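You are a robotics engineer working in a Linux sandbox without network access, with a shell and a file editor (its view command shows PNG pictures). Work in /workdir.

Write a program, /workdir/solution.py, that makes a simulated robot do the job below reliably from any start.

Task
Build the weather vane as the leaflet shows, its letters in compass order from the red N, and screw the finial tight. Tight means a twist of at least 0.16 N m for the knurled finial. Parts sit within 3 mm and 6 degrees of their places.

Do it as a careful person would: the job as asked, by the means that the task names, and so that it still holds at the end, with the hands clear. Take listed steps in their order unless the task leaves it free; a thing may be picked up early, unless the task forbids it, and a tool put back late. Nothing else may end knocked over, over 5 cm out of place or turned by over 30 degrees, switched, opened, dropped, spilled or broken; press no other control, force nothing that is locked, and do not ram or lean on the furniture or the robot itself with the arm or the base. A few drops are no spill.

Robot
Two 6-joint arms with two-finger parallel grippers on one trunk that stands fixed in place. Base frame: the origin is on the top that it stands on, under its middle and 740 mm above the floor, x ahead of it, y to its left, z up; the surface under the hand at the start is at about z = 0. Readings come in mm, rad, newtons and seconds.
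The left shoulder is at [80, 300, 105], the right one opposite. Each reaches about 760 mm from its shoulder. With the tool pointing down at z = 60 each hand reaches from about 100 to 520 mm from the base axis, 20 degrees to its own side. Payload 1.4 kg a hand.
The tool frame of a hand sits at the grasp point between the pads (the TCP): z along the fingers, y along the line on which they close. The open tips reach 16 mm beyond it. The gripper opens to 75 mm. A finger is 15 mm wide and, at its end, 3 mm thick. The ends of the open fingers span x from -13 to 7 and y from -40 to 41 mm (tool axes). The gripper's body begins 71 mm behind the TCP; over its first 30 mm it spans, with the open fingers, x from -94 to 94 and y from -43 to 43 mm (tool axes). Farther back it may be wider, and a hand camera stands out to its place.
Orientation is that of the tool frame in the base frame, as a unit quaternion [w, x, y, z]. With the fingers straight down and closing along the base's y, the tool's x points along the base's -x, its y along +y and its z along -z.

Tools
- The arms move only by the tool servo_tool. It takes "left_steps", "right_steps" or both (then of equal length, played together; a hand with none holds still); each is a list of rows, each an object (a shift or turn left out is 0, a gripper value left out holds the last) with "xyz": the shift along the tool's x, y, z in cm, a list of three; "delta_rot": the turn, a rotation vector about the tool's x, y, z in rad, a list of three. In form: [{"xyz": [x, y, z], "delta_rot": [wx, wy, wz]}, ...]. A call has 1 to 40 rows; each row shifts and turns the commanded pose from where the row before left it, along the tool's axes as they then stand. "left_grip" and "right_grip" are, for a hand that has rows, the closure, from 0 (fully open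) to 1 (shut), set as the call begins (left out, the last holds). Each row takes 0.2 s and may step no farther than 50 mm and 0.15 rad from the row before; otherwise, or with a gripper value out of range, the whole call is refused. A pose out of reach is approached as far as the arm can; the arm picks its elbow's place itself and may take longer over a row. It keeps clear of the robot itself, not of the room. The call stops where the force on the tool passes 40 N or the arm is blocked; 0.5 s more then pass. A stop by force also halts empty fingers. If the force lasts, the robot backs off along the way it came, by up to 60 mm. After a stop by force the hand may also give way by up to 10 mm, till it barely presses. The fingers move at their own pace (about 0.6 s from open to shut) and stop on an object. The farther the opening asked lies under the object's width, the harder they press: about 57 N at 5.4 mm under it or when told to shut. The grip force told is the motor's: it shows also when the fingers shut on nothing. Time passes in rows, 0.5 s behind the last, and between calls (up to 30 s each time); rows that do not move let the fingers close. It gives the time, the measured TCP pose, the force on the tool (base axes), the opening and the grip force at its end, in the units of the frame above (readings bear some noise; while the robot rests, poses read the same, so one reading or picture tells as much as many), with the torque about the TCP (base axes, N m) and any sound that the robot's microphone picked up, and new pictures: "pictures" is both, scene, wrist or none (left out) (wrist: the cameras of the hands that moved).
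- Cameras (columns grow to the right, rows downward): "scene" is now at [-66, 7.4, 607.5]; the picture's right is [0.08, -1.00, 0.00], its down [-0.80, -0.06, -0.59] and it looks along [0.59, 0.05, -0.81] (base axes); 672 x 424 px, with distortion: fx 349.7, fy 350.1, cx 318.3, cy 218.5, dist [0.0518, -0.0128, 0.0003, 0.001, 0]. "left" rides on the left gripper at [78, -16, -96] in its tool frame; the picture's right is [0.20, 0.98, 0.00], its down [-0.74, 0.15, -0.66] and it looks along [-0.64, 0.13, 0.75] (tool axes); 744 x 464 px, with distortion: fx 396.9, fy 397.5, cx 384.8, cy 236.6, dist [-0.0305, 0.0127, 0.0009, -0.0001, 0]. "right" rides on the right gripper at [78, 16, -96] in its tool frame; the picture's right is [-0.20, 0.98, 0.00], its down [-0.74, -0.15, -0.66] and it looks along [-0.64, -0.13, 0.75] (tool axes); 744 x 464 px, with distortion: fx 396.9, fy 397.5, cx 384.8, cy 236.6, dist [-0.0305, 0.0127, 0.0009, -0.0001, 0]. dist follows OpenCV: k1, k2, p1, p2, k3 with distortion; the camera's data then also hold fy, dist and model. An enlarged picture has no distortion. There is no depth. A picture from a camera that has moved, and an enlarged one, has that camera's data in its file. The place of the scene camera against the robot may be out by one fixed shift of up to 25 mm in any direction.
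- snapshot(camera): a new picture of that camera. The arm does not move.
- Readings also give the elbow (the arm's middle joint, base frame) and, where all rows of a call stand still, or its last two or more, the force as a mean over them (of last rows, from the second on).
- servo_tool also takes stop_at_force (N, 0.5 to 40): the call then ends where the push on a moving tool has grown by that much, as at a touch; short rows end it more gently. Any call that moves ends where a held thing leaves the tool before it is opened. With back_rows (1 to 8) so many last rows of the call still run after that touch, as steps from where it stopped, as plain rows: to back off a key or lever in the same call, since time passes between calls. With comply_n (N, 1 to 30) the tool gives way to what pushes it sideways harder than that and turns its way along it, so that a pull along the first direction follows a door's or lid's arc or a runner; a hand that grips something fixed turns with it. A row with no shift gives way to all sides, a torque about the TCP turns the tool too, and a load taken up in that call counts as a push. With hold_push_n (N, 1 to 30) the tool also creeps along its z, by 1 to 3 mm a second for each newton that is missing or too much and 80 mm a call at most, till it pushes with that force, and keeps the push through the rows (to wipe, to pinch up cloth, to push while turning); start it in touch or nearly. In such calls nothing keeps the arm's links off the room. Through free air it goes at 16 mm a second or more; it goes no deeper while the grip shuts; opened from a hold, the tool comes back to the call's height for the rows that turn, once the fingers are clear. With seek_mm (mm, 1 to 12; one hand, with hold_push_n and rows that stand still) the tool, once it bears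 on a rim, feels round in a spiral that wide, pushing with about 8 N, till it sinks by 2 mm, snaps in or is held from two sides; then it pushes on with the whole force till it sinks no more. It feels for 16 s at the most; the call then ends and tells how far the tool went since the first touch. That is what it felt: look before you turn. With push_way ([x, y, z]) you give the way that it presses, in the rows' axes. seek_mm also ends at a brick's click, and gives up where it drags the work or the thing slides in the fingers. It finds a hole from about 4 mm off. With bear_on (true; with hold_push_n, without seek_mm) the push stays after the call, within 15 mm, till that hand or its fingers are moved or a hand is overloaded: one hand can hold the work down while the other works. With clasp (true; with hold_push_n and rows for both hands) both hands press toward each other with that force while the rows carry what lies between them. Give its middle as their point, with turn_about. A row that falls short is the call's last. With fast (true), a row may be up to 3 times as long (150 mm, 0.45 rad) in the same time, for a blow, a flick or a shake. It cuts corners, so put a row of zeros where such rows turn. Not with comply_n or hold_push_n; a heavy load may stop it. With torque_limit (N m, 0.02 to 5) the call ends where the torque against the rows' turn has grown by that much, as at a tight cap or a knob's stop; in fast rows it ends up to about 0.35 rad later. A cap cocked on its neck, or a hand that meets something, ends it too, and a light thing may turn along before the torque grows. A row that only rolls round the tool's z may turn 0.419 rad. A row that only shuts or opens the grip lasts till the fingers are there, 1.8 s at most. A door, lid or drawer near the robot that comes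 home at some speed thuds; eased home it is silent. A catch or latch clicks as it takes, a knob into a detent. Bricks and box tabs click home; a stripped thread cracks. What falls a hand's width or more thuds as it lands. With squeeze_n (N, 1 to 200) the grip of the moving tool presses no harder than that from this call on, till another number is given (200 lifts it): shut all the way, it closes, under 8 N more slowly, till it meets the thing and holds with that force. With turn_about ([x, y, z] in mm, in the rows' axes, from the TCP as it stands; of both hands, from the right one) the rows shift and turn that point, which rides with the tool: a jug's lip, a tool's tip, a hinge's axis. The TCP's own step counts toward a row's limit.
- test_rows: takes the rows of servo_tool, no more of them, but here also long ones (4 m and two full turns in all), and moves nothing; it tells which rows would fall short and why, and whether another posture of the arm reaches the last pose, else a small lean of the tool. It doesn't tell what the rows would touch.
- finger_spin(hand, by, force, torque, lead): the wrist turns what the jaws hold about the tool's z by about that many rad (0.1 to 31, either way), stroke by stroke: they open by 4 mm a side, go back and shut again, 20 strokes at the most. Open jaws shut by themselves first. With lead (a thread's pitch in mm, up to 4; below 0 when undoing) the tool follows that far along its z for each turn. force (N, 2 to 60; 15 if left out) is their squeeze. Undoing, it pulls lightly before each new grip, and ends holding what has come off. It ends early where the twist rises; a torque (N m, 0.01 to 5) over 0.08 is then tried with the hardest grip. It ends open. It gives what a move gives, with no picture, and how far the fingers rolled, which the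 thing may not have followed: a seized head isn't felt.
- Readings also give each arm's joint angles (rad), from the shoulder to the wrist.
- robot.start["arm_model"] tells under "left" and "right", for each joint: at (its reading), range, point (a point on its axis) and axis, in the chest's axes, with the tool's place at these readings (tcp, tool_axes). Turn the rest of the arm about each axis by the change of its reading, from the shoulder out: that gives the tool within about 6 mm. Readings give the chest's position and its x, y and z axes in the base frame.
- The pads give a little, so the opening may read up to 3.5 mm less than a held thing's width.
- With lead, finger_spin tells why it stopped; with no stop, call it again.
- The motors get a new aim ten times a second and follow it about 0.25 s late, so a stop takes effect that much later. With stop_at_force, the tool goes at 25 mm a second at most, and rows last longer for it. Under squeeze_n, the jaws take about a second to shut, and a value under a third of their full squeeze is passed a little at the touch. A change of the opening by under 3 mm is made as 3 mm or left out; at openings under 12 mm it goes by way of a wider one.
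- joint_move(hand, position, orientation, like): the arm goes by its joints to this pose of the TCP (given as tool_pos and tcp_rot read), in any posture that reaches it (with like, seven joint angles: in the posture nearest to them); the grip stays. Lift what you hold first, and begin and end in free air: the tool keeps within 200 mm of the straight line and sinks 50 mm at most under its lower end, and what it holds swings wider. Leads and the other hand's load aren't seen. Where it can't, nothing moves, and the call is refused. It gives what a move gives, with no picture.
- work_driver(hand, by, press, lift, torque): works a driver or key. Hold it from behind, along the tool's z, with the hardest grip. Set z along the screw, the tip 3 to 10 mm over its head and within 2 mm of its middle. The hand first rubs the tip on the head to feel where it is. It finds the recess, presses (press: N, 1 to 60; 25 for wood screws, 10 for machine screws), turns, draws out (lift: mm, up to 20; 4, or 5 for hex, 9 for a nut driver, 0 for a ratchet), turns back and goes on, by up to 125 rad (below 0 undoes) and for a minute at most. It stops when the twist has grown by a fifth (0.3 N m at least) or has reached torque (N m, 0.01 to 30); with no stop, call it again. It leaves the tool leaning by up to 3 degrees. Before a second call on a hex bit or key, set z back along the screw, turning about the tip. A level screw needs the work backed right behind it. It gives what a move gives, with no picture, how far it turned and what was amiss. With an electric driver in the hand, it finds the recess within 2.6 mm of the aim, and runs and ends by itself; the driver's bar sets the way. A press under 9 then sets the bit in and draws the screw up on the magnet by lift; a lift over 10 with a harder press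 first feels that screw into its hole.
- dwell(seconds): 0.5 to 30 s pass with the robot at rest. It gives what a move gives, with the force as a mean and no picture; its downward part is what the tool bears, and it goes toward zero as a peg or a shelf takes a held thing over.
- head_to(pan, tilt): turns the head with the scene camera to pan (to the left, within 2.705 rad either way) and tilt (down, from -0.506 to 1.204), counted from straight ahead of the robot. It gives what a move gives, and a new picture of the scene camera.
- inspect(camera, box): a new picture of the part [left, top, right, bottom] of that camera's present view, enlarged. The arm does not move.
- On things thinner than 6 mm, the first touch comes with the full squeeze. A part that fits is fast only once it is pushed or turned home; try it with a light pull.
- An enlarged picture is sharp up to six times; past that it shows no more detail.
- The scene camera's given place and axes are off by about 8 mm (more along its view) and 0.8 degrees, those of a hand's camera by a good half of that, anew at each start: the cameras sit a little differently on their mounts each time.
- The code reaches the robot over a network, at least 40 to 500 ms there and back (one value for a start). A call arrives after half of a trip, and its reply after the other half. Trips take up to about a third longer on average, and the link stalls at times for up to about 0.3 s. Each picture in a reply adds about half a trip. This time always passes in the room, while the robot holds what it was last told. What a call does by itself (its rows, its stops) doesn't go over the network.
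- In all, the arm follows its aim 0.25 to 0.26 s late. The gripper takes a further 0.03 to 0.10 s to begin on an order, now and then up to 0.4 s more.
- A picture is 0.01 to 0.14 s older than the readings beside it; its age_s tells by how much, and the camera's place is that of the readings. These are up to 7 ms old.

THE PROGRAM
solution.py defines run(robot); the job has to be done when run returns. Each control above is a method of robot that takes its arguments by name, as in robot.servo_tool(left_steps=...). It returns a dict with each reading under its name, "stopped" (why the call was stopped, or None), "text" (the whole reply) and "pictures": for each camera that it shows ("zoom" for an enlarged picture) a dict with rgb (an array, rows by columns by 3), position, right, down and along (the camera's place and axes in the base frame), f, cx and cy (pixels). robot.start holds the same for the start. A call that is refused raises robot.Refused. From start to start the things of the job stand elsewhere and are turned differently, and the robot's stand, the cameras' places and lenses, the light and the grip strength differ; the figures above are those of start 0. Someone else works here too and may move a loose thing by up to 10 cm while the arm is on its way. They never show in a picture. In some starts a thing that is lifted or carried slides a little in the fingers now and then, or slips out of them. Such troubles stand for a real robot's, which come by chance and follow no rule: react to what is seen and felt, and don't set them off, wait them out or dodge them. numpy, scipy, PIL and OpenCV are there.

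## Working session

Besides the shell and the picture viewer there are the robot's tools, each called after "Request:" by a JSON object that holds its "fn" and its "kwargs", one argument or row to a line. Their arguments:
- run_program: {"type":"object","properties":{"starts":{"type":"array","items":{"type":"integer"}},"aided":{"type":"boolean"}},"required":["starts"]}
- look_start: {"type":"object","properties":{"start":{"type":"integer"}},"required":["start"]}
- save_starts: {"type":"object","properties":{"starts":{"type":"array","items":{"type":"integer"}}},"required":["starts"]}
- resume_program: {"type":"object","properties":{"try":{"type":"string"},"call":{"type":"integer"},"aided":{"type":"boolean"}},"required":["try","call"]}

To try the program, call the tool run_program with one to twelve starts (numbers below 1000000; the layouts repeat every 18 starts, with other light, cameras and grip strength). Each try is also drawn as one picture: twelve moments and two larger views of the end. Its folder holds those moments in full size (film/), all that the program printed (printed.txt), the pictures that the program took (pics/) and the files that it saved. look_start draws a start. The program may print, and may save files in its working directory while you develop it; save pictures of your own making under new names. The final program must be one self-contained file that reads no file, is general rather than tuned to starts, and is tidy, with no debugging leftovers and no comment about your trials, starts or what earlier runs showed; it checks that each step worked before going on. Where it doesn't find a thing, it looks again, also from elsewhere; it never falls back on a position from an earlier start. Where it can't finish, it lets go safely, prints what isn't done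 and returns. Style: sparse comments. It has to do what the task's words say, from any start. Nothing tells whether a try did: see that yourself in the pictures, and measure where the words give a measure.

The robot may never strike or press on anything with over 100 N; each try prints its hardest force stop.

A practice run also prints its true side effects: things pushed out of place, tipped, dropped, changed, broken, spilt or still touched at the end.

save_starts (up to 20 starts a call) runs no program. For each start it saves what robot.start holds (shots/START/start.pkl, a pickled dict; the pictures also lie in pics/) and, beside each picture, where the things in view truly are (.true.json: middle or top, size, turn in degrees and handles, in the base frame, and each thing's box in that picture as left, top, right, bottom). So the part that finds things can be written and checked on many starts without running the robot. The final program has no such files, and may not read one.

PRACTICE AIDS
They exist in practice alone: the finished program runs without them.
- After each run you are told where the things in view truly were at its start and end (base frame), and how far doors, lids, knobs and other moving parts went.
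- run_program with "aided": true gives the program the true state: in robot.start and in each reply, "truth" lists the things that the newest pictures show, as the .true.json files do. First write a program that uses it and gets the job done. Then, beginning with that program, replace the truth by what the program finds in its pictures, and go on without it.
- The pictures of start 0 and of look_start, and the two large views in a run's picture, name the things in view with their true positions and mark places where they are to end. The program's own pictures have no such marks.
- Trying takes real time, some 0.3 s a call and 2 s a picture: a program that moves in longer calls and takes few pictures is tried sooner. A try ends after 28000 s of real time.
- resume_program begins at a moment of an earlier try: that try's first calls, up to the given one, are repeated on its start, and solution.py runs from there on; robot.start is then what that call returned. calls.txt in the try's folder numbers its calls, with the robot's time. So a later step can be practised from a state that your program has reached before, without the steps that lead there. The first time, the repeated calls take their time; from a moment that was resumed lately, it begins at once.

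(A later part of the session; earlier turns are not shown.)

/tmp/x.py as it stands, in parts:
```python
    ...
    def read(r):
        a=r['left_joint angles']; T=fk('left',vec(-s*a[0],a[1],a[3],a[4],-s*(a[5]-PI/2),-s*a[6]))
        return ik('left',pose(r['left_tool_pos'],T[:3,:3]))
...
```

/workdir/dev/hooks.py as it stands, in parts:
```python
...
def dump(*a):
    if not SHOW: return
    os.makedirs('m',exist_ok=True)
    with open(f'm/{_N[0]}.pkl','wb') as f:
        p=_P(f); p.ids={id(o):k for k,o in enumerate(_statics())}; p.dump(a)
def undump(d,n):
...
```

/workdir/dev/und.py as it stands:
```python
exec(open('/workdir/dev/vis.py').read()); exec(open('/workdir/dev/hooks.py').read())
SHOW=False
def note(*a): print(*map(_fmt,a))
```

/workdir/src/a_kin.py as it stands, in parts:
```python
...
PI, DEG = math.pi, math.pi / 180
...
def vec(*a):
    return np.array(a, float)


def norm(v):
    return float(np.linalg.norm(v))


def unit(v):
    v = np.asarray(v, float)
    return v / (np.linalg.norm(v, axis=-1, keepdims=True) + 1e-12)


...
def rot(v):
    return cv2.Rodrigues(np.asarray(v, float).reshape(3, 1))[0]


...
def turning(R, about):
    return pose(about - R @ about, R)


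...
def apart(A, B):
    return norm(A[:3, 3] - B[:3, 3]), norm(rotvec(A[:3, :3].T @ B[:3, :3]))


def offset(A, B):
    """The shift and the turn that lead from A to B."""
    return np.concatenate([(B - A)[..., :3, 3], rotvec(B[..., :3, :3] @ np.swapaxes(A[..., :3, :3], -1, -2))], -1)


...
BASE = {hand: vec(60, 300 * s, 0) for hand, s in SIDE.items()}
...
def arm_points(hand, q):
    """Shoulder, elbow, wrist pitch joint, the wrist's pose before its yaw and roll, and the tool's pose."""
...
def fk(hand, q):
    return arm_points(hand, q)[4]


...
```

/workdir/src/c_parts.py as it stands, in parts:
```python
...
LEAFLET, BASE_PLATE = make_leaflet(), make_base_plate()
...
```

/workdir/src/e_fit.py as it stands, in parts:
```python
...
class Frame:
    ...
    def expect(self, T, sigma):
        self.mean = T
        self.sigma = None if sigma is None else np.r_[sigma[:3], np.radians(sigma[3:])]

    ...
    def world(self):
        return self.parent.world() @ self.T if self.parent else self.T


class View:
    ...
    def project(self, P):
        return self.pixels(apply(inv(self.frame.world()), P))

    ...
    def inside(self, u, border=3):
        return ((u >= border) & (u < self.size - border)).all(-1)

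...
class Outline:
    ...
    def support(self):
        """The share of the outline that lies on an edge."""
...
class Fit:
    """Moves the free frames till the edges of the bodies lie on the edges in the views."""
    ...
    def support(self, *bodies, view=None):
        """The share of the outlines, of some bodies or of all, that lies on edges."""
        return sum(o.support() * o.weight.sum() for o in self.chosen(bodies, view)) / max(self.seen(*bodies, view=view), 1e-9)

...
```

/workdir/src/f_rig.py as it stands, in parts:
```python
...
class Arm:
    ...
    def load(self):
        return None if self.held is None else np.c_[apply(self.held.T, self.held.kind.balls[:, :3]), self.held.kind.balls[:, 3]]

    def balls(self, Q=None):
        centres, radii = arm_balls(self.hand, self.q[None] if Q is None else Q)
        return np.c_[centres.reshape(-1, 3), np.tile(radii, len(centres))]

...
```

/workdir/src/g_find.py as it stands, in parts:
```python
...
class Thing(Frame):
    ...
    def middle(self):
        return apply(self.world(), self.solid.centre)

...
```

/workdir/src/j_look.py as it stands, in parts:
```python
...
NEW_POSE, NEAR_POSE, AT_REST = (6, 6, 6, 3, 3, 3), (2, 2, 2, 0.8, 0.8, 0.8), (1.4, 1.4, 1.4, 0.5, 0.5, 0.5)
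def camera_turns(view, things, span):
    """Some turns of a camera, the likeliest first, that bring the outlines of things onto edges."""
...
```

View /tmp/m.png

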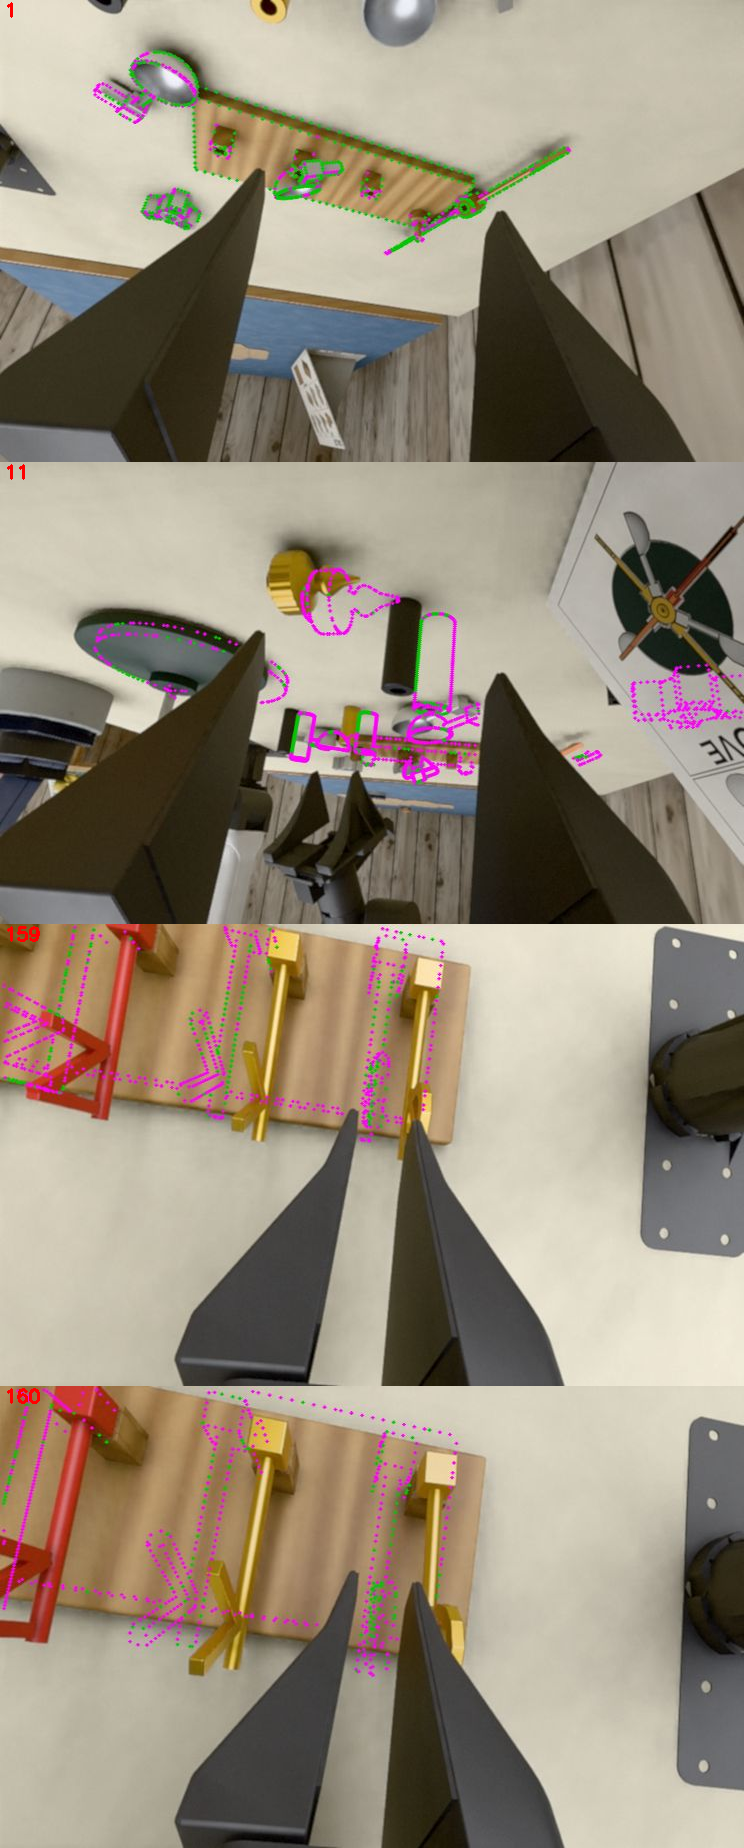

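```bash
cd /workdir; cat > /tmp/t1.py <<'E'
exec(open('/workdir/dev/und.py').read())
import sys
for n in map(int,sys.argv[2:]):
    w,arms,views,bodies,loose,search,ctx=undump(sys.argv[1],n)
    arm,view=arms[0],views[0]; b=w.bench
    eye,start=view.frame.world(),arm.frame.T
    near=[t for t in b.things if t.kind is not LEAFLET and all(t is not a.held for a in w.arms.values()) and view.inside(view.project(t.balls()[:, :3]),-60).mean() > 0.05 and norm(t.middle() - eye[:3, 3]) < 700]
    print(n,len(arm.fixes),arm.bias/DEG, arm.read)
    t0=time.time()
    for turn in camera_turns(view,near,12*DEG):
        arm.frame.T = turning(rot(eye[:3, :3] @ turn), eye[:3, 3]) @ start
        arm.frame.expect(start, 2 * vec(*NEW_POSE))
        fit = Fit([view], near, search=18, reaches=(9, 7, 5, 3.5, 2.5, 1.8), most=110, others=[arm.held] * bool(arm.held))
        sure = [t for t in near if fit.support(t) > 0.5]
        note(turn/DEG,fit.support(),len(sure),len(near),[vec(*apart(T,arm.frame.T))/(1,DEG) for T in (start,fk(arm.hand,arm.read+arm.bias),fk(arm.hand,arm.read))], offset(start,arm.frame.T)/(1,1,1,DEG,DEG,DEG))
    print(time.time()-t0)
E
python3 /tmp/t1.py 037_start38 11 159 160 185 211 292 356
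```

```text
11 1 [ 0.35  1.18  1.23  3.17 -1.74  3.22] [-0.1   0.4   1.52  1.3   0.56  1.85]
[-0.6 1.8 -1.2] 0.36 4 12 ([8.06 2.25] [8.98 2.21] [15.4 3.88]) [1.1 -6.35 4.84 0.21 -0.53 2.17]
[-3.6 4.2 2.4] 0.31 4 12 ([17.4 3.19] [19.1 3.18] [5.01 3.45]) [14.5 -3.97 8.76 0.1 -3.19 -0.15]
[-3.6 1.2 3.6] 0.24 2 12 ([17.6 3.62] [19.5 3.58] [6.63 2.96]) [14.2 -1.76 10.3 -0.71 -3.54 -0.08]
[-0.6 1.8 1.2] 0.32 3 12 ([9.68 2.17] [11.5 2.14] [13.3 3.82]) [6.19 1 7.37 0.3 -0.69 2.04]
[-3 -1.2 4.8] 0.16 0 12 ([6.8 5.81] [7.57 5.73] [17.1 4.67]) [-0.48 -5.06 4.52 -4.49 -3.48 -1.18]
[0 1.2 -3.6] 0.26 0 12 ([4.74 3.34] [3.85 3.29] [22.7 4.52]) [-4.2 -2.1 0.65 -0.5 0.48 3.27]
2.246032953262329
159 8 [ 0.48  2.85 -2.17  4.98 -1.79  3.44] [ 0.91  0.35  1.92  1.47  0.48 -0.51]
[3.6 -5.4 0] 0.55 3 5 ([18.9 0.8] [22 0.74] [15.8 5.39]) [17.4 -6.98 2.42 -0.74 -0.23 0.22]
[3 -6 2.4] 0.46 1 5 ([19.4 2.07] [22.5 2.23] [19.2 4.57]) [16.3 -6.32 8.52 0.25 -2.05 -0.15]
[3.6 -4.8 -2.4] 0.52 3 5 ([18.1 2.25] [21.2 2.19] [14.2 6.58]) [17.2 -5.8 0.8 -2.18 -0.56 -0]
[1.2 -6.6 3.6] 0.47 2 5 ([16.8 2.67] [19.9 2.75] [14.2 6.15]) [15.9 -4.43 3.11 -1.45 -2.15 -0.62]
[5.4 -3.6 -2.4] 0.39 0 5 ([14.6 4.4] [17.5 4.36] [12.6 6.74]) [12.2 -8.04 0.54 -3.22 -2.21 2.03]
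[2.4 -4.2 1.2] 0.53 3 5 ([20.2 2.69] [23.2 2.63] [15 7.63]) [19.8 -3.81 -0.19 -2.33 0.27 -1.31]
0.7506682872772217
160 8 [ 0.48  2.85 -2.17  4.98 -1.79  3.44] [ 0.86  0.34  2.07  1.32  0.54 -0.56]
[3 -5.4 1.2] 0.62 2 4 ([17.8 1.71] [20.9 1.6] [13.1 6.48]) [17.1 -4.94 -0.63 -1.51 0.56 -0.58]
[1.8 -6 3.6] 0.45 2 4 ([15.1 3.55] [18.4 3.71] [14.8 4.2]) [12.6 -6.92 4.86 0.63 -3.49 -0.06]
[3 -4.2 -2.4] 0.62 2 4 ([17.4 1.52] [20.5 1.4] [12.9 6.18]) [16.7 -4.85 -0.26 -1.46 0.37 -0.23]
[3 -4.2 -4.8] 0.36 0 4 ([12.3 4.05] [15.4 4.04] [9.18 5.86]) [12.1 -1.88 0.7 -2.55 -2.73 1.57]
[5.4 -3.6 -2.4] 0.55 2 4 ([16.7 1.52] [19.8 1.43] [12.2 6.07]) [16 -4.74 -0.36 -1.51 0.06 -0.19]
[3 -3.6 0] 0.6 2 4 ([17.7 1.58] [20.8 1.47] [13.1 6.33]) [17 -5.02 -0.44 -1.43 0.53 -0.43]
0.6820077896118164
185 12 [ 0.48  3.2  -2.78  5.   -1.53  3.45] [ 0.73  0.51  1.67  1.44  0.66 -0.76]
[3.6 -1.8 -1.2] 0.41 1 5 ([15.2 1.15] [17.9 1.11] [10.9 4.29]) [11.1 -9.86 3.28 -0.83 -0.79 -0.13]
[4.8 -2.4 1.2] 0.5 1 5 ([18.6 0.86] [21.4 0.84] [14.1 4.91]) [14.3 -11 4.5 -0.18 0.46 -0.71]
[3.6 -1.8 -3.6] 0.39 0 5 ([17.2 1.12] [19.8 1.28] [13.5 3.08]) [10.6 -12.3 5.69 0.63 -0.23 0.9]
[4.2 -4.2 0] 0.49 1 5 ([17.3 0.9] [20.1 0.78] [12.6 4.83]) [13.5 -10.3 3.06 -0.71 -0.02 -0.55]
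[2.4 0 -6] 0.3 0 5 ([13.8 3.48] [16.8 3.38] [9.06 3.9]) [11.7 -6.44 3.42 -0.04 0.98 3.33]
[5.4 -4.2 2.4] 0.37 2 5 ([16.2 2.38] [19.1 2.37] [11.3 4.93]) [13.6 -8.57 2.31 -1.34 -1.76 -0.87]
0.9733707904815674
211 13 [ 0.46  3.23 -2.49  4.58 -1.57  3.47] [ 0.45  0.56  1.53  1.4   0.71 -0.94]
[3.6 -2.4 0] 0.65 4 7 ([15.1 1.49] [18.6 1.2] [9.51 4.94]) [11.5 -9.35 3.11 -1.25 0.22 -0.77]
[2.4 -1.8 -2.4] 0.65 4 7 ([15.1 1.52] [18.5 1.23] [9.47 4.96]) [11.5 -9.28 3.04 -1.29 0.21 -0.77]
[4.8 -2.4 2.4] 0.65 4 7 ([15.1 1.51] [18.5 1.22] [9.5 4.96]) [11.5 -9.32 3.06 -1.27 0.22 -0.78]
[0.6 -1.8 -4.8] 0.53 3 7 ([14 1.83] [17.5 1.71] [7.25 3.43]) [9.66 -7.88 6.32 -1.2 -1.38 0.12]
[6 -3.6 3.6] 0.65 4 7 ([15 1.58] [18.4 1.28] [9.45 4.98]) [11.5 -9.21 2.88 -1.35 0.21 -0.78]
[4.2 -4.8 0] 0.62 3 7 ([15 1.41] [18.4 1.13] [9.23 4.82]) [11.2 -9.34 3.43 -1.2 0.1 -0.73]
1.1421258449554443
292 17 [ 0.25  3.55 -2.77  4.75 -1.94  3.49] [-1.45 -0.51  2.17  1.11 -0.48 -1.1 ]
[1.8 1.8 0] 0.39 3 15 ([11.7 1.38] [12.3 1.38] [22.7 8.3]) [1.13 5.87 -10.1 0.51 0.19 1.27]
[3.6 1.2 2.4] 0.25 0 15 ([6.15 4.07] [5.4 4.14] [16.4 10.8]) [-3.63 3.31 -3.7 3.01 2.73 0.31]
[1.8 3.6 -1.2] 0.31 0 15 ([7.77 2.62] [7.59 2.6] [16.3 8.37]) [-1.71 0.79 -7.54 0.68 0.54 2.47]
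[0.6 1.8 2.4] 0.33 2 15 ([9.94 2.08] [11.6 2.16] [24.2 9.92]) [5.02 7.72 -3.75 1.99 -0.27 0.54]
[1.8 0 1.2] 0.42 4 15 ([13.3 1.11] [14.6 1.16] [26 8.67]) [5.37 8.04 -9.07 0.81 0.12 0.75]
[2.4 0.6 4.8] 0.19 0 15 ([3.27 5.63] [5.38 5.71] [17.1 13]) [2.49 0.94 -1.9 5.2 2.14 -0.02]
2.4964821338653564
356 19 [ 0.26  3.7  -3.03  4.88 -1.91  3.5 ] [-1.12 -0.67  2.25  0.89 -0.17 -0.35]
[2.4 0.6 0] 0.3 1 16 ([7.61 1.35] [7.26 1.42] [18.7 8.16]) [-2.4 4.24 -5.85 0.84 0.83 0.65]
[3 2.4 -2.4] 0.23 0 16 ([9.97 3.8] [11.8 3.77] [23.4 7.8]) [4.19 6.59 -6.2 -0.03 3.42 1.65]
[1.2 0.6 2.4] 0.25 1 16 ([7.94 2.57] [10.2 2.7] [19.9 9.92]) [5.28 0.95 -5.86 2.34 -0.93 -0.54]
[2.4 3 0] 0.22 0 16 ([6.45 1.99] [6.46 2.03] [17.5 8.27]) [-1.34 2.43 -5.82 0.99 0.83 1.52]
[4.2 0.6 -2.4] 0.25 1 16 ([10.6 4.07] [12.6 4.07] [23.7 8.56]) [5.75 5.51 -6.94 0.64 3.78 1.34]
[1.2 0.6 4.8] 0.2 0 16 ([9.81 4.84] [11.8 4.98] [20.4 12.2]) [5.94 -0.5 -7.79 4.33 -1.33 -1.71]
3.090724468231201
```

```bash
cd /workdir; sed -n 1,176p src/a_kin.py; ls runs | wc -l; ls -d runs/0[2-3]* | tr '\n' ' '; du -sh runs; df -h /workdir | tail -1
```

```text
"""Builds the weather vane: sleeves, hubs, letters, cups and fish go onto the mast, then the finial is screwed tight."""
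import itertools
import math
from collections import Counter

import numpy as np
import cv2
from scipy import ndimage
from scipy.spatial import ConvexHull, cKDTree
from scipy.spatial.transform import Rotation as Rot

EX, EY, EZ = np.eye(3)
PI, DEG = math.pi, math.pi / 180
SIDE = {'left': 1.0, 'right': -1.0}
OTHER = {'left': 'right', 'right': 'left'}


# ---------------------------------------------------------------- geometry (poses are 4x4, singly or in stacks)

def vec(*a):
    return np.array(a, float)


def norm(v):
    return float(np.linalg.norm(v))


def unit(v):
    v = np.asarray(v, float)
    return v / (np.linalg.norm(v, axis=-1, keepdims=True) + 1e-12)


def wrap(a, period=2 * PI):
    return (a + period / 2) % period - period / 2


def rot(v):
    return cv2.Rodrigues(np.asarray(v, float).reshape(3, 1))[0]


def rotvec(R):
    return Rot.from_matrix(R).as_rotvec()


def spin(axis, a):
    R, i, j = np.zeros(np.shape(a) + (3, 3)), (axis + 1) % 3, (axis + 2) % 3
    R[..., axis, axis] = 1
    R[..., i, i] = R[..., j, j] = np.cos(a)
    R[..., j, i] = np.sin(a)
    R[..., i, j] = -R[..., j, i]
    return R


def rx(a):
    return spin(0, a)


def ry(a):
    return spin(1, a)


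def rz(a):
    return spin(2, a)


def pose(p=(0, 0, 0), R=np.eye(3)):
    T = np.zeros(np.broadcast_shapes(np.shape(p)[:-1], np.shape(R)[:-2]) + (4, 4))
    T[..., :3, :3], T[..., :3, 3], T[..., 3, 3] = R, p, 1
    return T


def inv(T):
    R = np.swapaxes(T[..., :3, :3], -1, -2)
    return pose(-(R @ T[..., :3, 3:])[..., 0], R)


def apply(T, P):
    if T.ndim == 2:
        return np.asarray(P, float) @ T[:3, :3].T + T[:3, 3]
    return np.asarray(P, float) @ np.swapaxes(T[:, :3, :3], 1, 2) + T[:, None, :3, 3]


def shifted(T, d):
    return pose(T[..., :3, 3] + d, T[..., :3, :3])


def backed(T, distance):
    return T @ pose((0, 0, -distance))


def turning(R, about):
    return pose(about - R @ about, R)


def tool_rot(azimuth, lean=0.0, roll=0.0):
    """Fingers down, swung out by lean toward azimuth, then rolled about their own axis."""
    return rz(azimuth) @ ry(PI - lean) @ rz(roll)


def heading(v):
    return np.arctan2(v[..., 1], v[..., 0])


def between(A, B, n):
    """n + 1 poses on the straight way from A to B."""
    t = np.linspace(0, 1, n + 1)[:, None]
    R = A[:3, :3] @ Rot.from_rotvec(t * rotvec(A[:3, :3].T @ B[:3, :3])).as_matrix()
    return pose(A[:3, 3] + t * (B[:3, 3] - A[:3, 3]), R)


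def apart(A, B):
    return norm(A[:3, 3] - B[:3, 3]), norm(rotvec(A[:3, :3].T @ B[:3, :3]))


def offset(A, B):
    """The shift and the turn that lead from A to B."""
    return np.concatenate([(B - A)[..., :3, 3], rotvec(B[..., :3, :3] @ np.swapaxes(A[..., :3, :3], -1, -2))], -1)


def grid(*axes):
    return [a.ravel() for a in np.meshgrid(*axes, indexing='ij')]


# ---------------------------------------------------------------- arm kinematics

BASE = {hand: vec(60, 300 * s, 0) for hand, s in SIDE.items()}
SHOULDER_R, SHOULDER_Z = 20.0, 104.9
UPPER, FORE, FORE_BEND, WRIST = 264.05, 252.25, 0.2400, 73.9
TCP_IN_WRIST = vec(44.0, 0.0, 166.35)
Q_LOW = vec(-2.583, -1.536, FORE_BEND + 0.2, -1.536, -1.536, -2.059)
Q_HIGH = vec(2.583, 2.059, 3.054, 1.536, 1.536, 2.059)


def arm_points(hand, q):
    """Shoulder, elbow, wrist pitch joint, the wrist's pose before its yaw and roll, and the tool's pose."""
    q0, q1, q2, q3, q4, q5 = np.moveaxis(q, -1, 0)
    A = rz(q0)
    s = BASE[hand] + A @ vec(SHOULDER_R, 0, SHOULDER_Z)
    e = s + (A @ ry(q1))[..., 2] * UPPER
    w = e + (A @ ry(q1 + q2 - FORE_BEND))[..., 2] * FORE
    H = A @ ry(q1 + q2 + q3)
    c = w + H[..., 2] * WRIST
    R = H @ rx(q4) @ rz(q5)
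    return s, e, w, pose(c, H), pose(c + R @ TCP_IN_WRIST, R)


def fk(hand, q):
    return arm_points(hand, q)[4]


def ik(hand, T):
    """Joint angles; a pose out of reach gets an elbow angle beyond its range."""
    R = T[..., :3, :3]
    c = T[..., :3, 3] - R @ TCP_IN_WRIST - BASE[hand]
    q0 = heading(c)
    M = rz(-q0) @ R
    pitch = wrap(np.arctan2(M[..., 0, 2], M[..., 2, 2]) - 2.6) + 2.6
    r = np.hypot(c[..., 0], c[..., 1]) - SHOULDER_R - WRIST * np.sin(pitch)
    z = c[..., 2] - SHOULDER_Z - WRIST * np.cos(pitch)
    b = np.arccos(np.clip((r * r + z * z - UPPER ** 2 - FORE ** 2) / (2 * UPPER * FORE), -1, 1))
    q1 = np.arctan2(r, z) - np.arctan2(FORE * np.sin(b), UPPER + FORE * np.cos(b))
    q2 = b + FORE_BEND
    q4 = -np.arcsin(np.clip(M[..., 1, 2], -1, 1))
    return np.stack([q0, q1, q2, pitch - q1 - q2, q4, np.arctan2(M[..., 1, 0], M[..., 1, 1])], -1)


def in_range(q):
    return np.clip(q, Q_LOW + 0.003, Q_HIGH - 0.003)


def joint_margin(q):
    """Angle to the nearest joint limit; near the wrist's lock and the base's axis it counts for less."""
    margin = np.minimum(q - Q_LOW, Q_HIGH - q).min(-1)
    pitch = q[..., 1:4].sum(-1)
    out = SHOULDER_R + UPPER * np.sin(q[..., 1]) + FORE * np.sin(q[..., 1] + q[..., 2] - FORE_BEND) + WRIST * np.sin(pitch)
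    return np.minimum(np.minimum(margin, 1.3 - abs(q[..., 4])), (out - 40) / 300)
95
runs/020_start4 runs/021_start4 runs/022_start4 runs/023_start4 runs/024_start4 runs/025_start4 runs/026_start0 runs/026_start2 runs/027_start10 runs/027_start12 runs/027_start16 runs/027_start2 runs/028_start0 runs/028_start17 runs/028_start5 runs/028_start7 runs/029_start37 runs/029_start39 runs/029_start42 runs/029_start44 runs/029_start45 runs/029_start46 runs/030_start42 runs/031_start45 runs/032_start16 runs/033_start47 runs/033_start48 runs/033_start49 runs/033_start50 runs/033_start51 runs/033_start52 runs/034_start36 runs/034_start43 runs/034_start55 runs/034_start65 runs/034_start69 runs/034_start70 runs/035_start65 runs/036_start65 runs/037_start38 runs/037_start40 runs/037_start41 runs/037_start57 runs/037_start60 runs/037_start63 21G	runs
/dev/vda        252G   23G   59G  28% /
```

```bash
cd /workdir; cat > dev/errm.py <<'E'
exec(open('/workdir/dev/vis.py').read())
import glob,pickle,re
DATA={}
for d in sorted(glob.glob('/workdir/runs/0[23][0-9]_*')):
    if int(d.split('/')[-1][:3]) not in (28,29,33,34,37): continue
    cks=sorted(glob.glob(d+'/ck*.pkl'),key=lambda p:int(re.findall(r'ck(\d+)',p)[0]))
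    if len(cks)<8: continue
    F={'left':[],'right':[]}
    for c in cks:
        st=pickle.load(open(c,'rb'))
        for h in F:
            for q,T in st['arms'][h].get('fixes',[]):
                if all(norm(q-a)>0.12 for a,_ in F[h]): F[h].append((q,T))
    DATA[d.split('/')[-1]]=F
pickle.dump(DATA,open('/tmp/err.pkl','wb'))
print({k:(len(v['left']),len(v['right'])) for k,v in DATA.items()})
E
python3 dev/errm.py
cat > dev/errf.py <<'E'
exec(open('/workdir/dev/vis.py').read())
import pickle
DATA=pickle.load(open('/tmp/err.pkl','rb'))
np.set_printoptions(precision=1,suppress=True,linewidth=200)
def feats(h,q,S):
    T=fk(h,q); J=(offset(T,fk(h,q+1e-4*np.eye(6)))/1e-4).T
    s,e,w,H,_=arm_points(h,q); p=T[:3,3]; R=T[:3,:3]
    cols=[J*S['bias']*DEG]
    if S.get('base'): cols.append(np.eye(6)[:,:3]*S['base'])
    if S.get('tool'): cols.append(np.vstack([R,0*R])*S['tool'])
    if S.get('toolr'): cols.append(np.vstack([0*R,R])*S['toolr']*DEG)
    if S.get('tilt'): cols.append(np.vstack([np.cross(np.eye(3)[:2],p-BASE[h]).T,np.eye(3)[:,:2]])*S['tilt']*DEG)
    if S.get('gain'): cols.append(J*(q-vec(0,0.3,1.6,0.6,0,0))*S['gain']*DEG)
    if S.get('sin'): cols+= [J*np.sin(q)*S['sin']*DEG,J*np.cos(q)*S['sin']*DEG]
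    if S.get('link'): cols.append(np.vstack([np.c_[unit(e-s),unit(w-e),unit(H[:3,3]-w)],np.zeros((3,3))])*S['link'])
    if S.get('grav') or S.get('play'):
        tau=np.zeros(6)
        for m,k,f in ((0.8,1,lambda P:(P[0]+P[1])/2),(0.8,2,lambda P:(P[1]+P[2])/2),(0.4,3,lambda P:P[3][...,:3,3]),(0.9,5,lambda P:(P[3][...,:3,3]*0.6+0.4*P[4][...,:3,3]))):
            tau+=-m*9.81*(f(arm_points(h,q+1e-4*np.eye(6)))[:,2]-f(arm_points(h,q))[2])/1e-4/1000
        if S.get('grav'): cols.append((J*tau/vec(1,5,4,1.5,0.7,1))[:,1:5]*S['grav']*DEG)
        if S.get('play'): cols.append((J*np.tanh(tau/0.15))[:,1:5]*S['play']*DEG)
    return np.hstack(cols)
def evalu(S,trust=vec(8,8,8,.012,.012,.012),show=False):
    errs=[];first=[]
    for name,F in DATA.items():
        for h,fx in F.items():
            if len(fx)<6: continue
            A=[feats(h,q,S) for q,T in fx]; m=[offset(fk(h,q),T) for q,T in fx]
            H=np.eye(A[0].shape[1]); b=np.zeros(len(H)); x=b*0; Q=np.array([q for q,_ in fx])
            for k in range(len(fx)):
                if k:
                    res=np.array([m[j]-A[j]@x for j in range(k)]); d2=((Q[k]-Q[:k])**2).sum(1)
                    w=1/(d2+1e-3)**2*S.get('w',1); r=m[k]-A[k]@x-w@res/(w.sum()+1)
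                    if d2.min()>0.3**2: errs.append((norm(r[:3]),norm(r[3:])/DEG,k))
                H+=(A[k]/trust[:,None]).T@(A[k]/trust[:,None]); b+=(A[k]/trust[:,None]).T@(m[k]/trust); x=np.linalg.solve(H,b)
            if show: print(name,h,len(fx),x)
    e=np.array(errs); f=lambda v:np.r_[np.percentile(v,[50,90,99]),v.max()]
    print(S,trust[[0,3]]*(1,1000),len(e),f(e[:,0]),f(e[:,1]),'early',f(e[e[:,2]<4,0]))
if __name__=='__main__':
  evalu(dict(bias=2))
  t=vec(3,3,3,.012,.012,.012)
  evalu(dict(bias=2),t)
  for k,v in dict(base=8,tool=5,toolr=1.5,tilt=1,gain=1,sin=1,link=4,grav=1,play=1).items(): evalu({'bias':2,k:v},t)
  evalu(dict(bias=2,base=8,tool=5,toolr=1.5,tilt=1,gain=1,sin=1,link=4,grav=1,play=1),t)
E
python3 dev/errf.py
```

```text
{'028_start0': (25, 28), '028_start17': (28, 44), '028_start5': (35, 32), '028_start7': (22, 27), '029_start37': (20, 25), '029_start39': (25, 14), '029_start42': (10, 18), '029_start44': (41, 51), '029_start45': (23, 28), '029_start46': (39, 43), '033_start47': (10, 18), '033_start48': (36, 78), '033_start49': (35, 40), '033_start50': (38, 34), '033_start51': (17, 25), '033_start52': (27, 45), '034_start36': (31, 36), '034_start43': (31, 30), '034_start55': (43, 27), '034_start65': (21, 52), '034_start69': (34, 58), '034_start70': (23, 67), '037_start38': (46, 45), '037_start40': (30, 40), '037_start41': (29, 40), '037_start57': (39, 29), '037_start60': (23, 52), '037_start63': (29, 48)}
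{'bias': 2} [ 8. 12.] 1683 [ 3.4  8.6 19.  75.5] [ 0.8  1.8  5.  13.5] early [ 5.9 13.1 25.2 28.6]
{'bias': 2} [ 3. 12.] 1683 [ 3.5  8.4 20.7 75.7] [ 0.8  1.8  5.  13.5] early [ 5.6 13.1 25.6 27.8]
{'bias': 2, 'base': 8} [ 3. 12.] 1683 [ 2.8  6.3 15.6 75.2] [ 0.8  1.8  5.1 13.5] early [ 4.5  9.8 17.9 24.1]
{'bias': 2, 'tool': 5} [ 3. 12.] 1683 [ 3.5  8.8 21.9 76.9] [ 0.8  1.8  5.  13.4] early [ 6.  13.3 23.6 28.2]
{'bias': 2, 'toolr': 1.5} [ 3. 12.] 1683 [ 3.5  8.5 21.  76.3] [ 0.8  2.   5.1 13.3] early [ 5.6 12.8 24.1 28.7]
{'bias': 2, 'tilt': 1} [ 3. 12.] 1683 [ 3.2  7.8 19.  75.5] [ 0.8  1.9  5.2 13.4] early [ 5.1 12.3 23.8 25.2]
{'bias': 2, 'gain': 1} [ 3. 12.] 1683 [ 3.1  7.7 19.6 73.6] [ 0.9  2.   4.6 13.7] early [ 5.3 12.1 22.1 25.2]
{'bias': 2, 'sin': 1} [ 3. 12.] 1683 [ 3.1  7.7 19.5 73. ] [ 0.9  2.   4.5 13.7] early [ 5.3 12.4 22.6 25.8]
{'bias': 2, 'link': 4} [ 3. 12.] 1683 [ 3.4  8.5 21.  76.8] [ 0.8  1.8  5.  13.5] early [ 5.5 12.9 25.4 28.6]
{'bias': 2, 'grav': 1} [ 3. 12.] 1683 [ 3.3  8.1 21.1 75. ] [ 0.8  1.9  4.9 13. ] early [ 5.3 13.3 26.1 29.2]
{'bias': 2, 'play': 1} [ 3. 12.] 1683 [ 3.4  8.1 20.7 74.7] [ 0.8  1.9  5.  13.4] early [ 5.3 13.3 26.  27.3]
{'bias': 2, 'base': 8, 'tool': 5, 'toolr': 1.5, 'tilt': 1, 'gain': 1, 'sin': 1, 'link': 4, 'grav': 1, 'play': 1} [ 3. 12.] 1683 [ 2.5  6.  17.3 75.2] [ 0.8  1.9  5.2 13.5] early [ 4.5  9.6 17.9 23.7]
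```

```bash
cd /workdir; cat > /tmp/t2.py <<'E'
__name__='x'
exec(open('/workdir/dev/errf.py').read())
t=vec(3,3,3,.012,.012,.012)
evalu(dict(bias=2,base=8),t,True)
E
python3 /tmp/t2.py | sort -t t -k3 | cut -c1-150
```

```text
{'bias': 2, 'base': 8} [ 3. 12.] 1683 [ 2.8  6.3 15.6 75.2] [ 0.8  1.8  5.1 13.5] early [ 4.5  9.8 17.9 24.1]
028_start0 left 25 [ 0.1  0.2 -0.3  0.7  0.4 -0.7  0.3  0.5 -0.1]
028_start0 right 28 [ 0.1  0.4 -0.4 -0.1  0.3  1.  -0.5 -0.4  0.2]
028_start17 left 28 [ 0.2  0.1 -0.4  0.9  0.3  2.6  0.3 -0.1 -0.5]
028_start17 right 44 [-0.   0.2 -0.5 -0.4 -0.  -0.2 -1.  -0.2 -0.1]
034_start36 left 31 [ 0.1  0.1 -0.3  0.7  0.3 -0.8  0.3  0.5 -0.2]
034_start36 right 36 [ 0.1  0.2 -0.2 -0.1  0.5  1.1 -0.4 -0.3  0.2]
029_start37 left 20 [-0.1  0.3  0.1  1.  -0.1  1.5  1.2  0.2  0.3]
029_start37 right 25 [ 0.4  0.1 -0.1 -0.3  1.4 -0.2 -0.5 -0.1  0.2]
037_start38 left 46 [-0.2  0.3 -0.6  3.  -0.8  1.5  2.2  0.1 -0.7]
037_start38 right 45 [ 0.   0.2 -0.4 -0.4  0.7  0.6 -1.1 -0.2 -0.2]
029_start39 left 25 [-0.2  0.2 -0.2  0.7 -0.8 -2.   0.5  0.4  0.1]
029_start39 right 14 [-0.2  0.3 -0.5  1.6 -0.2 -1.2  1.1 -0.2 -0.2]
037_start40 left 30 [ 0.2  0.3 -0.  -0.4  0.4  0.5 -0.6  0.3  0.4]
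037_start40 right 40 [ 0.   0.4 -0.3 -0.2  0.3  0.1 -0.4 -0.3  0.5]
037_start41 left 29 [ 0.1  0.4 -0.4  1.5 -0.4 -0.9  1.   0.2 -0.2]
037_start41 right 40 [ 0.1  0.2 -0.3 -0.7  0.6 -0.1 -1.  -0.1  0.1]
029_start42 left 10 [ 0.2  0.8 -0.1  1.8 -0.4  0.7  1.2  0.1  0.3]
029_start42 right 18 [-0.1  0.3 -0.3  0.7 -0.3  0.4  0.4 -0.6 -0. ]
034_start43 left 31 [-0.1  0.4 -0.5 -0.9 -0.5 -0.6 -1.5  0.3  0.3]
034_start43 right 30 [-0.   0.2 -0.2 -0.2 -0.  -0.5 -0.4 -0.3  0.3]
029_start44 left 41 [ 0.2  0.4 -0.9  2.7  0.2  0.9  2.  -0.1 -1.1]
029_start44 right 51 [ 0.4  0.3 -0.2 -0.4  1.3 -0.8 -0.7  0.2  0.1]
029_start45 left 23 [-0.2  0.3  0.1  0.9  0.3 -0.7  1.   0.8  0.1]
029_start45 right 28 [-0.3  0.7 -0.1  0.8 -0.5 -0.7  0.3 -0.4  0.7]
029_start46 left 39 [ 0.5  0.6 -0.7  1.9  0.5  1.   0.7  0.1 -0.6]
029_start46 right 43 [ 0.   0.1 -0.7 -0.   0.2 -0.8 -1.  -0.  -0.5]
033_start47 left 10 [ 0.1  0.  -0.4 -2.7 -0.  -0.4 -3.2 -0.2  0.2]
033_start47 right 18 [-0.4  0.5 -0.3  1.8 -0.6  0.9  1.5 -0.4  0.1]
033_start48 left 36 [-0.1  0.2 -0.3 -0.3 -0.6 -1.  -0.7  0.1 -0.1]
033_start48 right 78 [ 0.1  0.1 -0.  -1.3  0.7 -0.4 -1.5  0.1  0.1]
033_start49 left 35 [-0.3  0.4 -0.5  2.  -1.3 -0.1  1.5  0.  -0.2]
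033_start49 right 40 [-0.7  0.5 -0.5  2.  -1.5  0.8  1.3 -0.6 -0.4]
028_start5 left 35 [ 0.1  0.5 -0.5  1.6 -0.4 -0.8  1.   0.2 -0.3]
028_start5 right 32 [ 0.2  0.2 -0.4 -0.6  0.7 -0.1 -0.9 -0.1  0.1]
033_start50 left 38 [-0.   0.2 -0.3  0.7 -0.2 -0.4  0.1  0.3 -0.2]
033_start50 right 34 [ 0.   0.1 -0.6 -0.8  0.  -0.7 -1.5 -0.4 -0.2]
033_start51 left 17 [-1.6 -1.6  1.9 -1.8 -1.5 -1.3  0.9  0.6 -0.1]
033_start51 right 25 [-0.3  1.1  1.9 -2.8  1.1 -1.6 -0.2  0.8  3. ]
033_start52 left 27 [-0.5  0.  -0.2 -0.2 -1.7 -0.  -0.3 -0.1 -0.1]
033_start52 right 45 [-0.2  0.3  0.1 -0.8 -0.9 -0.4 -0.5 -0.6  0.6]
034_start55 left 43 [ 0.   0.1  0.1  1.2 -0.1  1.5  1.1  0.1 -0.1]
034_start55 right 27 [ 0.3  0.2 -0.4 -0.1  1.4 -0.2 -0.8 -0.  -0. ]
037_start57 left 39 [-0.2  0.1 -0.4  0.8 -0.7 -2.   0.5  0.5 -0.1]
037_start57 right 29 [-0.1  0.2 -0.4  1.6 -0.2 -1.1  1.2 -0.1 -0.3]
037_start60 left 23 [ 0.1  0.6 -0.2  2.  -0.4  0.9  1.3  0.   0. ]
037_start60 right 52 [-0.   0.1 -0.3  0.7 -0.2  0.5  0.4 -0.5 -0.2]
037_start63 left 29 [ 0.1  0.4 -0.3  1.3  0.4 -0.3  0.9  0.5 -0.3]
037_start63 right 48 [-0.2  0.2  0.1  0.8 -0.5 -0.6  0.7 -0.4  0. ]
034_start65 left 21 [ 0.2 -0.1 -0.3 -2.7  0.  -0.4 -3.1 -0.1  0.1]
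034_start65 right 52 [-0.3  0.4 -0.1  1.9 -0.6  0.8  1.6 -0.5  0. ]
034_start69 left 34 [-0.1  0.2 -0.  -1.6 -0.3 -0.4 -1.6  0.5  0.6]
034_start69 right 58 [ 0.3  0.3  0.2 -0.7  1.2 -1.  -0.4  0.2  0.7]
028_start7 left 22 [-0.2  0.4 -0.5 -0.8 -0.5 -0.7 -1.3  0.3  0.3]
028_start7 right 27 [-0.1  0.2 -0.2 -0.2 -0.  -0.4 -0.5 -0.1  0.2]
034_start70 left 23 [-0.6  0.1  0.1 -0.4 -1.7 -0.1 -0.2 -0.1  0.2]
034_start70 right 67 [-0.2  0.1  0.2 -0.8 -0.8 -0.3 -0.4 -0.5  0.3]
```

```bash
cd /workdir; python3 - <<'E'
s=open('dev/errf.py').read()
s=s.replace("    cols=[J*S['bias']*DEG]\n","""    J0=0*J
    if 'ref' in S:
        r=vec(*S['ref']); J0[:3]=(offset(fk(h,r),fk(h,r+1e-4*np.eye(6)))/1e-4).T[:3]
    cols=[(J-J0)*np.array(S['bias'])*DEG]
""")
s=s.replace("DATA=pickle.load(open('/tmp/err.pkl','rb'))","DATA=pickle.load(open('/tmp/err.pkl','rb')); DATA.pop('033_start51')")
open('dev/errf.py','w').write(s)
E
cat > /tmp/t2.py <<'E'
__name__='x'
exec(open('/workdir/dev/errf.py').read())
t=vec(3,3,3,.012,.012,.012)
ref=(0,0.44,1.333,1.381,0,0)
evalu(dict(bias=2))
evalu(dict(bias=2,base=8),t)
evalu(dict(bias=2,ref=ref),t)
evalu(dict(bias=2,ref=ref,base=3),t)
B=(0.6,0.8,0.8,2.5,1.5,2)
evalu(dict(bias=B,ref=ref,base=3),t)
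evalu(dict(bias=B,base=8),t)
for k,v in dict(tool=3,toolr=0.7,tilt=0.4,gain=0.4,sin=0.4,link=3,grav=0.5,play=0.3).items(): evalu({'bias':B,'ref':ref,'base':3,k:v},t)
evalu(dict(bias=B,ref=ref,base=3),t,True)
E
python3 /tmp/t2.py  | cut -c1-250 | sed 's/(0, 0.44, 1.333, 1.381, 0, 0)/R/; s/(0.6, 0.8, 0.8, 2.5, 1.5, 2)/B/'
```

```text
{'bias': 2} [ 8. 12.] 1643 [ 3.4  8.2 15.  30.9] [ 0.8  1.8  3.6 10.5] early [ 6.  13.  25.2 28.6]
{'bias': 2, 'base': 8} [ 3. 12.] 1643 [ 2.8  6.1 11.4 30.2] [ 0.8  1.8  3.7 10.2] early [ 4.5  9.8 18.2 24.1]
{'bias': 2, 'ref': R} [ 3. 12.] 1643 [ 2.8  6.1 10.8 30. ] [ 0.8  1.8  3.6 10.1] early [ 4.5  8.2 14.  22.8]
{'bias': 2, 'ref': R, 'base': 3} [ 3. 12.] 1643 [ 2.7  5.9 10.9 30.2] [ 0.8  1.8  3.7 10.2] early [ 4.2  7.2 13.4 23.1]
{'bias': B, 'ref': R, 'base': 3} [ 3. 12.] 1643 [ 2.7  5.6 10.5 29.9] [ 0.8  1.8  3.7 10.2] early [ 3.7  6.  10.4 22.9]
{'bias': B, 'base': 8} [ 3. 12.] 1643 [ 2.7  5.8 10.8 29.9] [ 0.8  1.8  3.7 10.2] early [ 4.1  7.3 13.9 23.7]
{'bias': B, 'ref': R, 'base': 3, 'tool': 3} [ 3. 12.] 1643 [ 2.6  5.5 10.2 29.8] [ 0.8  1.8  3.7 10.3] early [ 3.2  6.2 10.3 23.2]
{'bias': B, 'ref': R, 'base': 3, 'toolr': 0.7} [ 3. 12.] 1643 [ 2.7  5.6 10.3 29.9] [ 0.8  1.8  3.7 10.3] early [ 3.7  6.1 10.6 22.6]
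{'bias': B, 'ref': R, 'base': 3, 'tilt': 0.4} [ 3. 12.] 1643 [ 2.5  5.2  9.9 29.2] [ 0.7  1.7  3.7 10.5] early [ 3.4  6.2 10.3 22.8]
{'bias': B, 'ref': R, 'base': 3, 'gain': 0.4} [ 3. 12.] 1643 [ 2.6  5.5 11.  29.4] [ 0.8  1.8  3.7 10.2] early [ 3.8  6.1 10.7 22.9]
{'bias': B, 'ref': R, 'base': 3, 'sin': 0.4} [ 3. 12.] 1643 [ 2.6  5.5 10.8 29.6] [ 0.8  1.8  3.7 10.3] early [ 3.8  6.  10.4 22.8]
{'bias': B, 'ref': R, 'base': 3, 'link': 3} [ 3. 12.] 1643 [ 2.6  5.5 10.8 29.4] [ 0.8  1.8  3.7 10.2] early [ 3.5  6.1 10.4 22.3]
{'bias': B, 'ref': R, 'base': 3, 'grav': 0.5} [ 3. 12.] 1643 [ 2.6  5.5 10.6 29.5] [ 0.8  1.8  3.6 10.2] early [ 3.7  6.6 10.5 22.8]
{'bias': B, 'ref': R, 'base': 3, 'play': 0.3} [ 3. 12.] 1643 [ 2.6  5.6 10.2 30. ] [ 0.8  1.8  3.7 10.1] early [ 3.7  6.1 10.5 22.9]
028_start0 left 25 [ 0.3  0.5 -0.5  0.5  0.5 -0.8 -0.3  0.6 -0.1]
028_start0 right 28 [ 0.2  0.9 -0.6 -0.2  0.4  1.   0.1 -1.  -0.1]
028_start17 left 28 [ 0.4  0.3 -0.8  0.7  0.4  2.5 -0.6  1.  -0.2]
028_start17 right 44 [-0.   0.4 -1.  -0.3 -0.  -0.2 -0.4 -0.7  0.1]
028_start5 left 35 [ 0.2  1.  -1.   1.2 -0.5 -0.9 -0.2  1.  -0.2]
028_start5 right 32 [ 0.5  0.5 -0.7 -0.5  0.9 -0.1  0.2 -1.   0.2]
028_start7 left 22 [-0.5  0.8 -0.8 -0.8 -0.7 -0.7  0.1  0.8  0.2]
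028_start7 right 27 [-0.3  0.5 -0.3 -0.2 -0.  -0.4 -0.1 -0.9  0.2]
029_start37 left 20 [-0.3  0.7  0.2  0.8 -0.1  1.4  0.1  1.  -0.1]
029_start37 right 25 [ 1.1  0.2 -0.  -0.3  1.8 -0.2 -0.2 -1.5  0.1]
029_start39 left 25 [-0.7  0.4 -0.4  0.5 -1.  -2.   0.3  0.8  0.6]
029_start39 right 14 [-0.5  0.6 -0.8  1.2 -0.3 -1.2 -0.2 -1.2  0.3]
029_start42 left 10 [ 0.3  1.7  0.2  1.3 -0.6  0.6 -0.9  1.7 -0.6]
029_start42 right 18 [-0.1  0.5 -0.5  0.5 -0.4  0.4  0.1 -0.9  0.2]
029_start44 left 41 [ 0.5  0.9 -1.9  2.1  0.2  0.9  0.3  0.5 -0.8]
029_start44 right 51 [ 1.3  0.8 -0.5 -0.3  1.7 -0.9 -0.3 -1.  -0.6]
029_start45 left 23 [-0.7  0.7  0.2  0.7  0.4 -0.7  0.1  0.2 -0.7]
029_start45 right 28 [-1.   1.6 -0.1  0.6 -0.7 -0.7 -0.8 -1.6 -0.1]
029_start46 left 39 [ 1.5  1.3 -1.4  1.4  0.7  0.9 -1.3  1.5 -0.9]
029_start46 right 43 [ 0.1  0.2 -1.4 -0.1  0.2 -0.8 -0.8 -0.8 -0.2]
033_start47 left 10 [ 0.5  0.2 -0.5 -2.4 -0.  -0.4 -0.   0.  -0.1]
033_start47 right 18 [-1.1  1.  -0.3  1.4 -0.8  1.  -0.3 -0.8  0.2]
033_start48 left 36 [-0.3  0.3 -0.7 -0.3 -0.8 -1.   0.   0.7 -0.1]
033_start48 right 78 [ 0.3  0.2  0.  -1.1  0.9 -0.4 -0.3 -0.8 -0.6]
033_start49 left 35 [-1.1  0.8 -1.   1.5 -1.7 -0.1 -0.2  1.1  0.3]
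033_start49 right 40 [-2.   1.1 -1.1  1.5 -2.   0.8 -0.4 -0.8 -0.6]
033_start50 left 38 [-0.2  0.3 -0.6  0.5 -0.2 -0.4 -0.6  0.6 -0.1]
033_start50 right 34 [ 0.2  0.1 -1.1 -0.8  0.  -0.7  0.  -1.2  0. ]
033_start52 left 27 [-1.4  0.  -0.4 -0.1 -2.2 -0.   0.3  1.1  0. ]
033_start52 right 45 [-0.7  0.8  0.3 -0.7 -1.2 -0.4  0.7 -1.  -0.4]
034_start36 left 31 [ 0.3  0.3 -0.5  0.5  0.4 -0.8 -0.4  0.6  0.1]
034_start36 right 36 [ 0.3  0.4 -0.3 -0.1  0.6  1.1 -0.3 -0.7  0.1]
034_start43 left 31 [-0.2  1.  -0.9 -0.8 -0.7 -0.6  0.   1.1 -0.1]
034_start43 right 30 [-0.1  0.5 -0.4 -0.3 -0.  -0.5  0.2 -1.1  0.3]
034_start55 left 43 [-0.   0.3  0.3  1.  -0.2  1.5 -0.5  1.2 -0.4]
034_start55 right 27 [ 1.   0.5 -0.7 -0.2  1.8 -0.2 -0.8 -1.5 -0. ]
034_start65 left 21 [ 0.5 -0.1 -0.5 -2.3  0.  -0.4  0.1  0.1 -0.3]
034_start65 right 52 [-0.8  1.  -0.3  1.5 -0.8  0.8 -0.4 -0.7 -0.2]
034_start69 left 34 [-0.4  0.5  0.  -1.3 -0.5 -0.4  0.3  1.3  0.1]
034_start69 right 58 [ 1.   0.7  0.6 -0.6  1.6 -1.   0.2 -1.  -0.1]
034_start70 left 23 [-1.8  0.1  0.1 -0.3 -2.3 -0.   0.3  0.9 -0.1]
034_start70 right 67 [-0.6  0.2  0.4 -0.6 -1.  -0.3  0.7 -0.7 -0.5]
037_start38 left 46 [-0.7  0.7 -1.2  2.3 -1.1  1.4 -0.9  1.7 -0.2]
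037_start38 right 45 [ 0.2  0.4 -0.8 -0.4  0.9  0.6 -0.5 -1.1 -0.4]
037_start40 left 30 [ 0.6  0.6  0.  -0.3  0.5  0.5 -0.3  0.9  0.1]
037_start40 right 40 [ 0.1  0.9 -0.5 -0.2  0.4  0.1  0.2 -1.   0.3]
037_start41 left 29 [ 0.1  0.8 -0.7  1.2 -0.5 -0.9 -0.4  0.9 -0.1]
037_start41 right 40 [ 0.4  0.5 -0.7 -0.6  0.8 -0.1  0.3 -1.   0. ]
037_start57 left 39 [-0.8  0.3 -0.7  0.6 -1.  -2.   0.2  0.7  0.5]
037_start57 right 29 [-0.3  0.4 -0.7  1.2 -0.2 -1.1 -0.1 -0.8  0.1]
037_start60 left 23 [ 0.1  1.3 -0.3  1.6 -0.5  0.8 -1.3  1.3 -0.4]
037_start60 right 52 [-0.1  0.3 -0.6  0.6 -0.3  0.5 -0.3 -0.7  0.2]
037_start63 left 29 [ 0.2  0.8 -0.5  1.   0.6 -0.4 -0.4  0.6 -0.6]
037_start63 right 48 [-0.5  0.4  0.1  0.6 -0.7 -0.5 -0.3 -0.8 -0.4]
{'bias': B, 'ref': R, 'base': 3} [ 3. 12.] 1643 [ 2.7  5.6 10.5 29.9] [ 0.8  1.8  3.7 10.2] early [ 3.7  6.  10.4 22.9]
```

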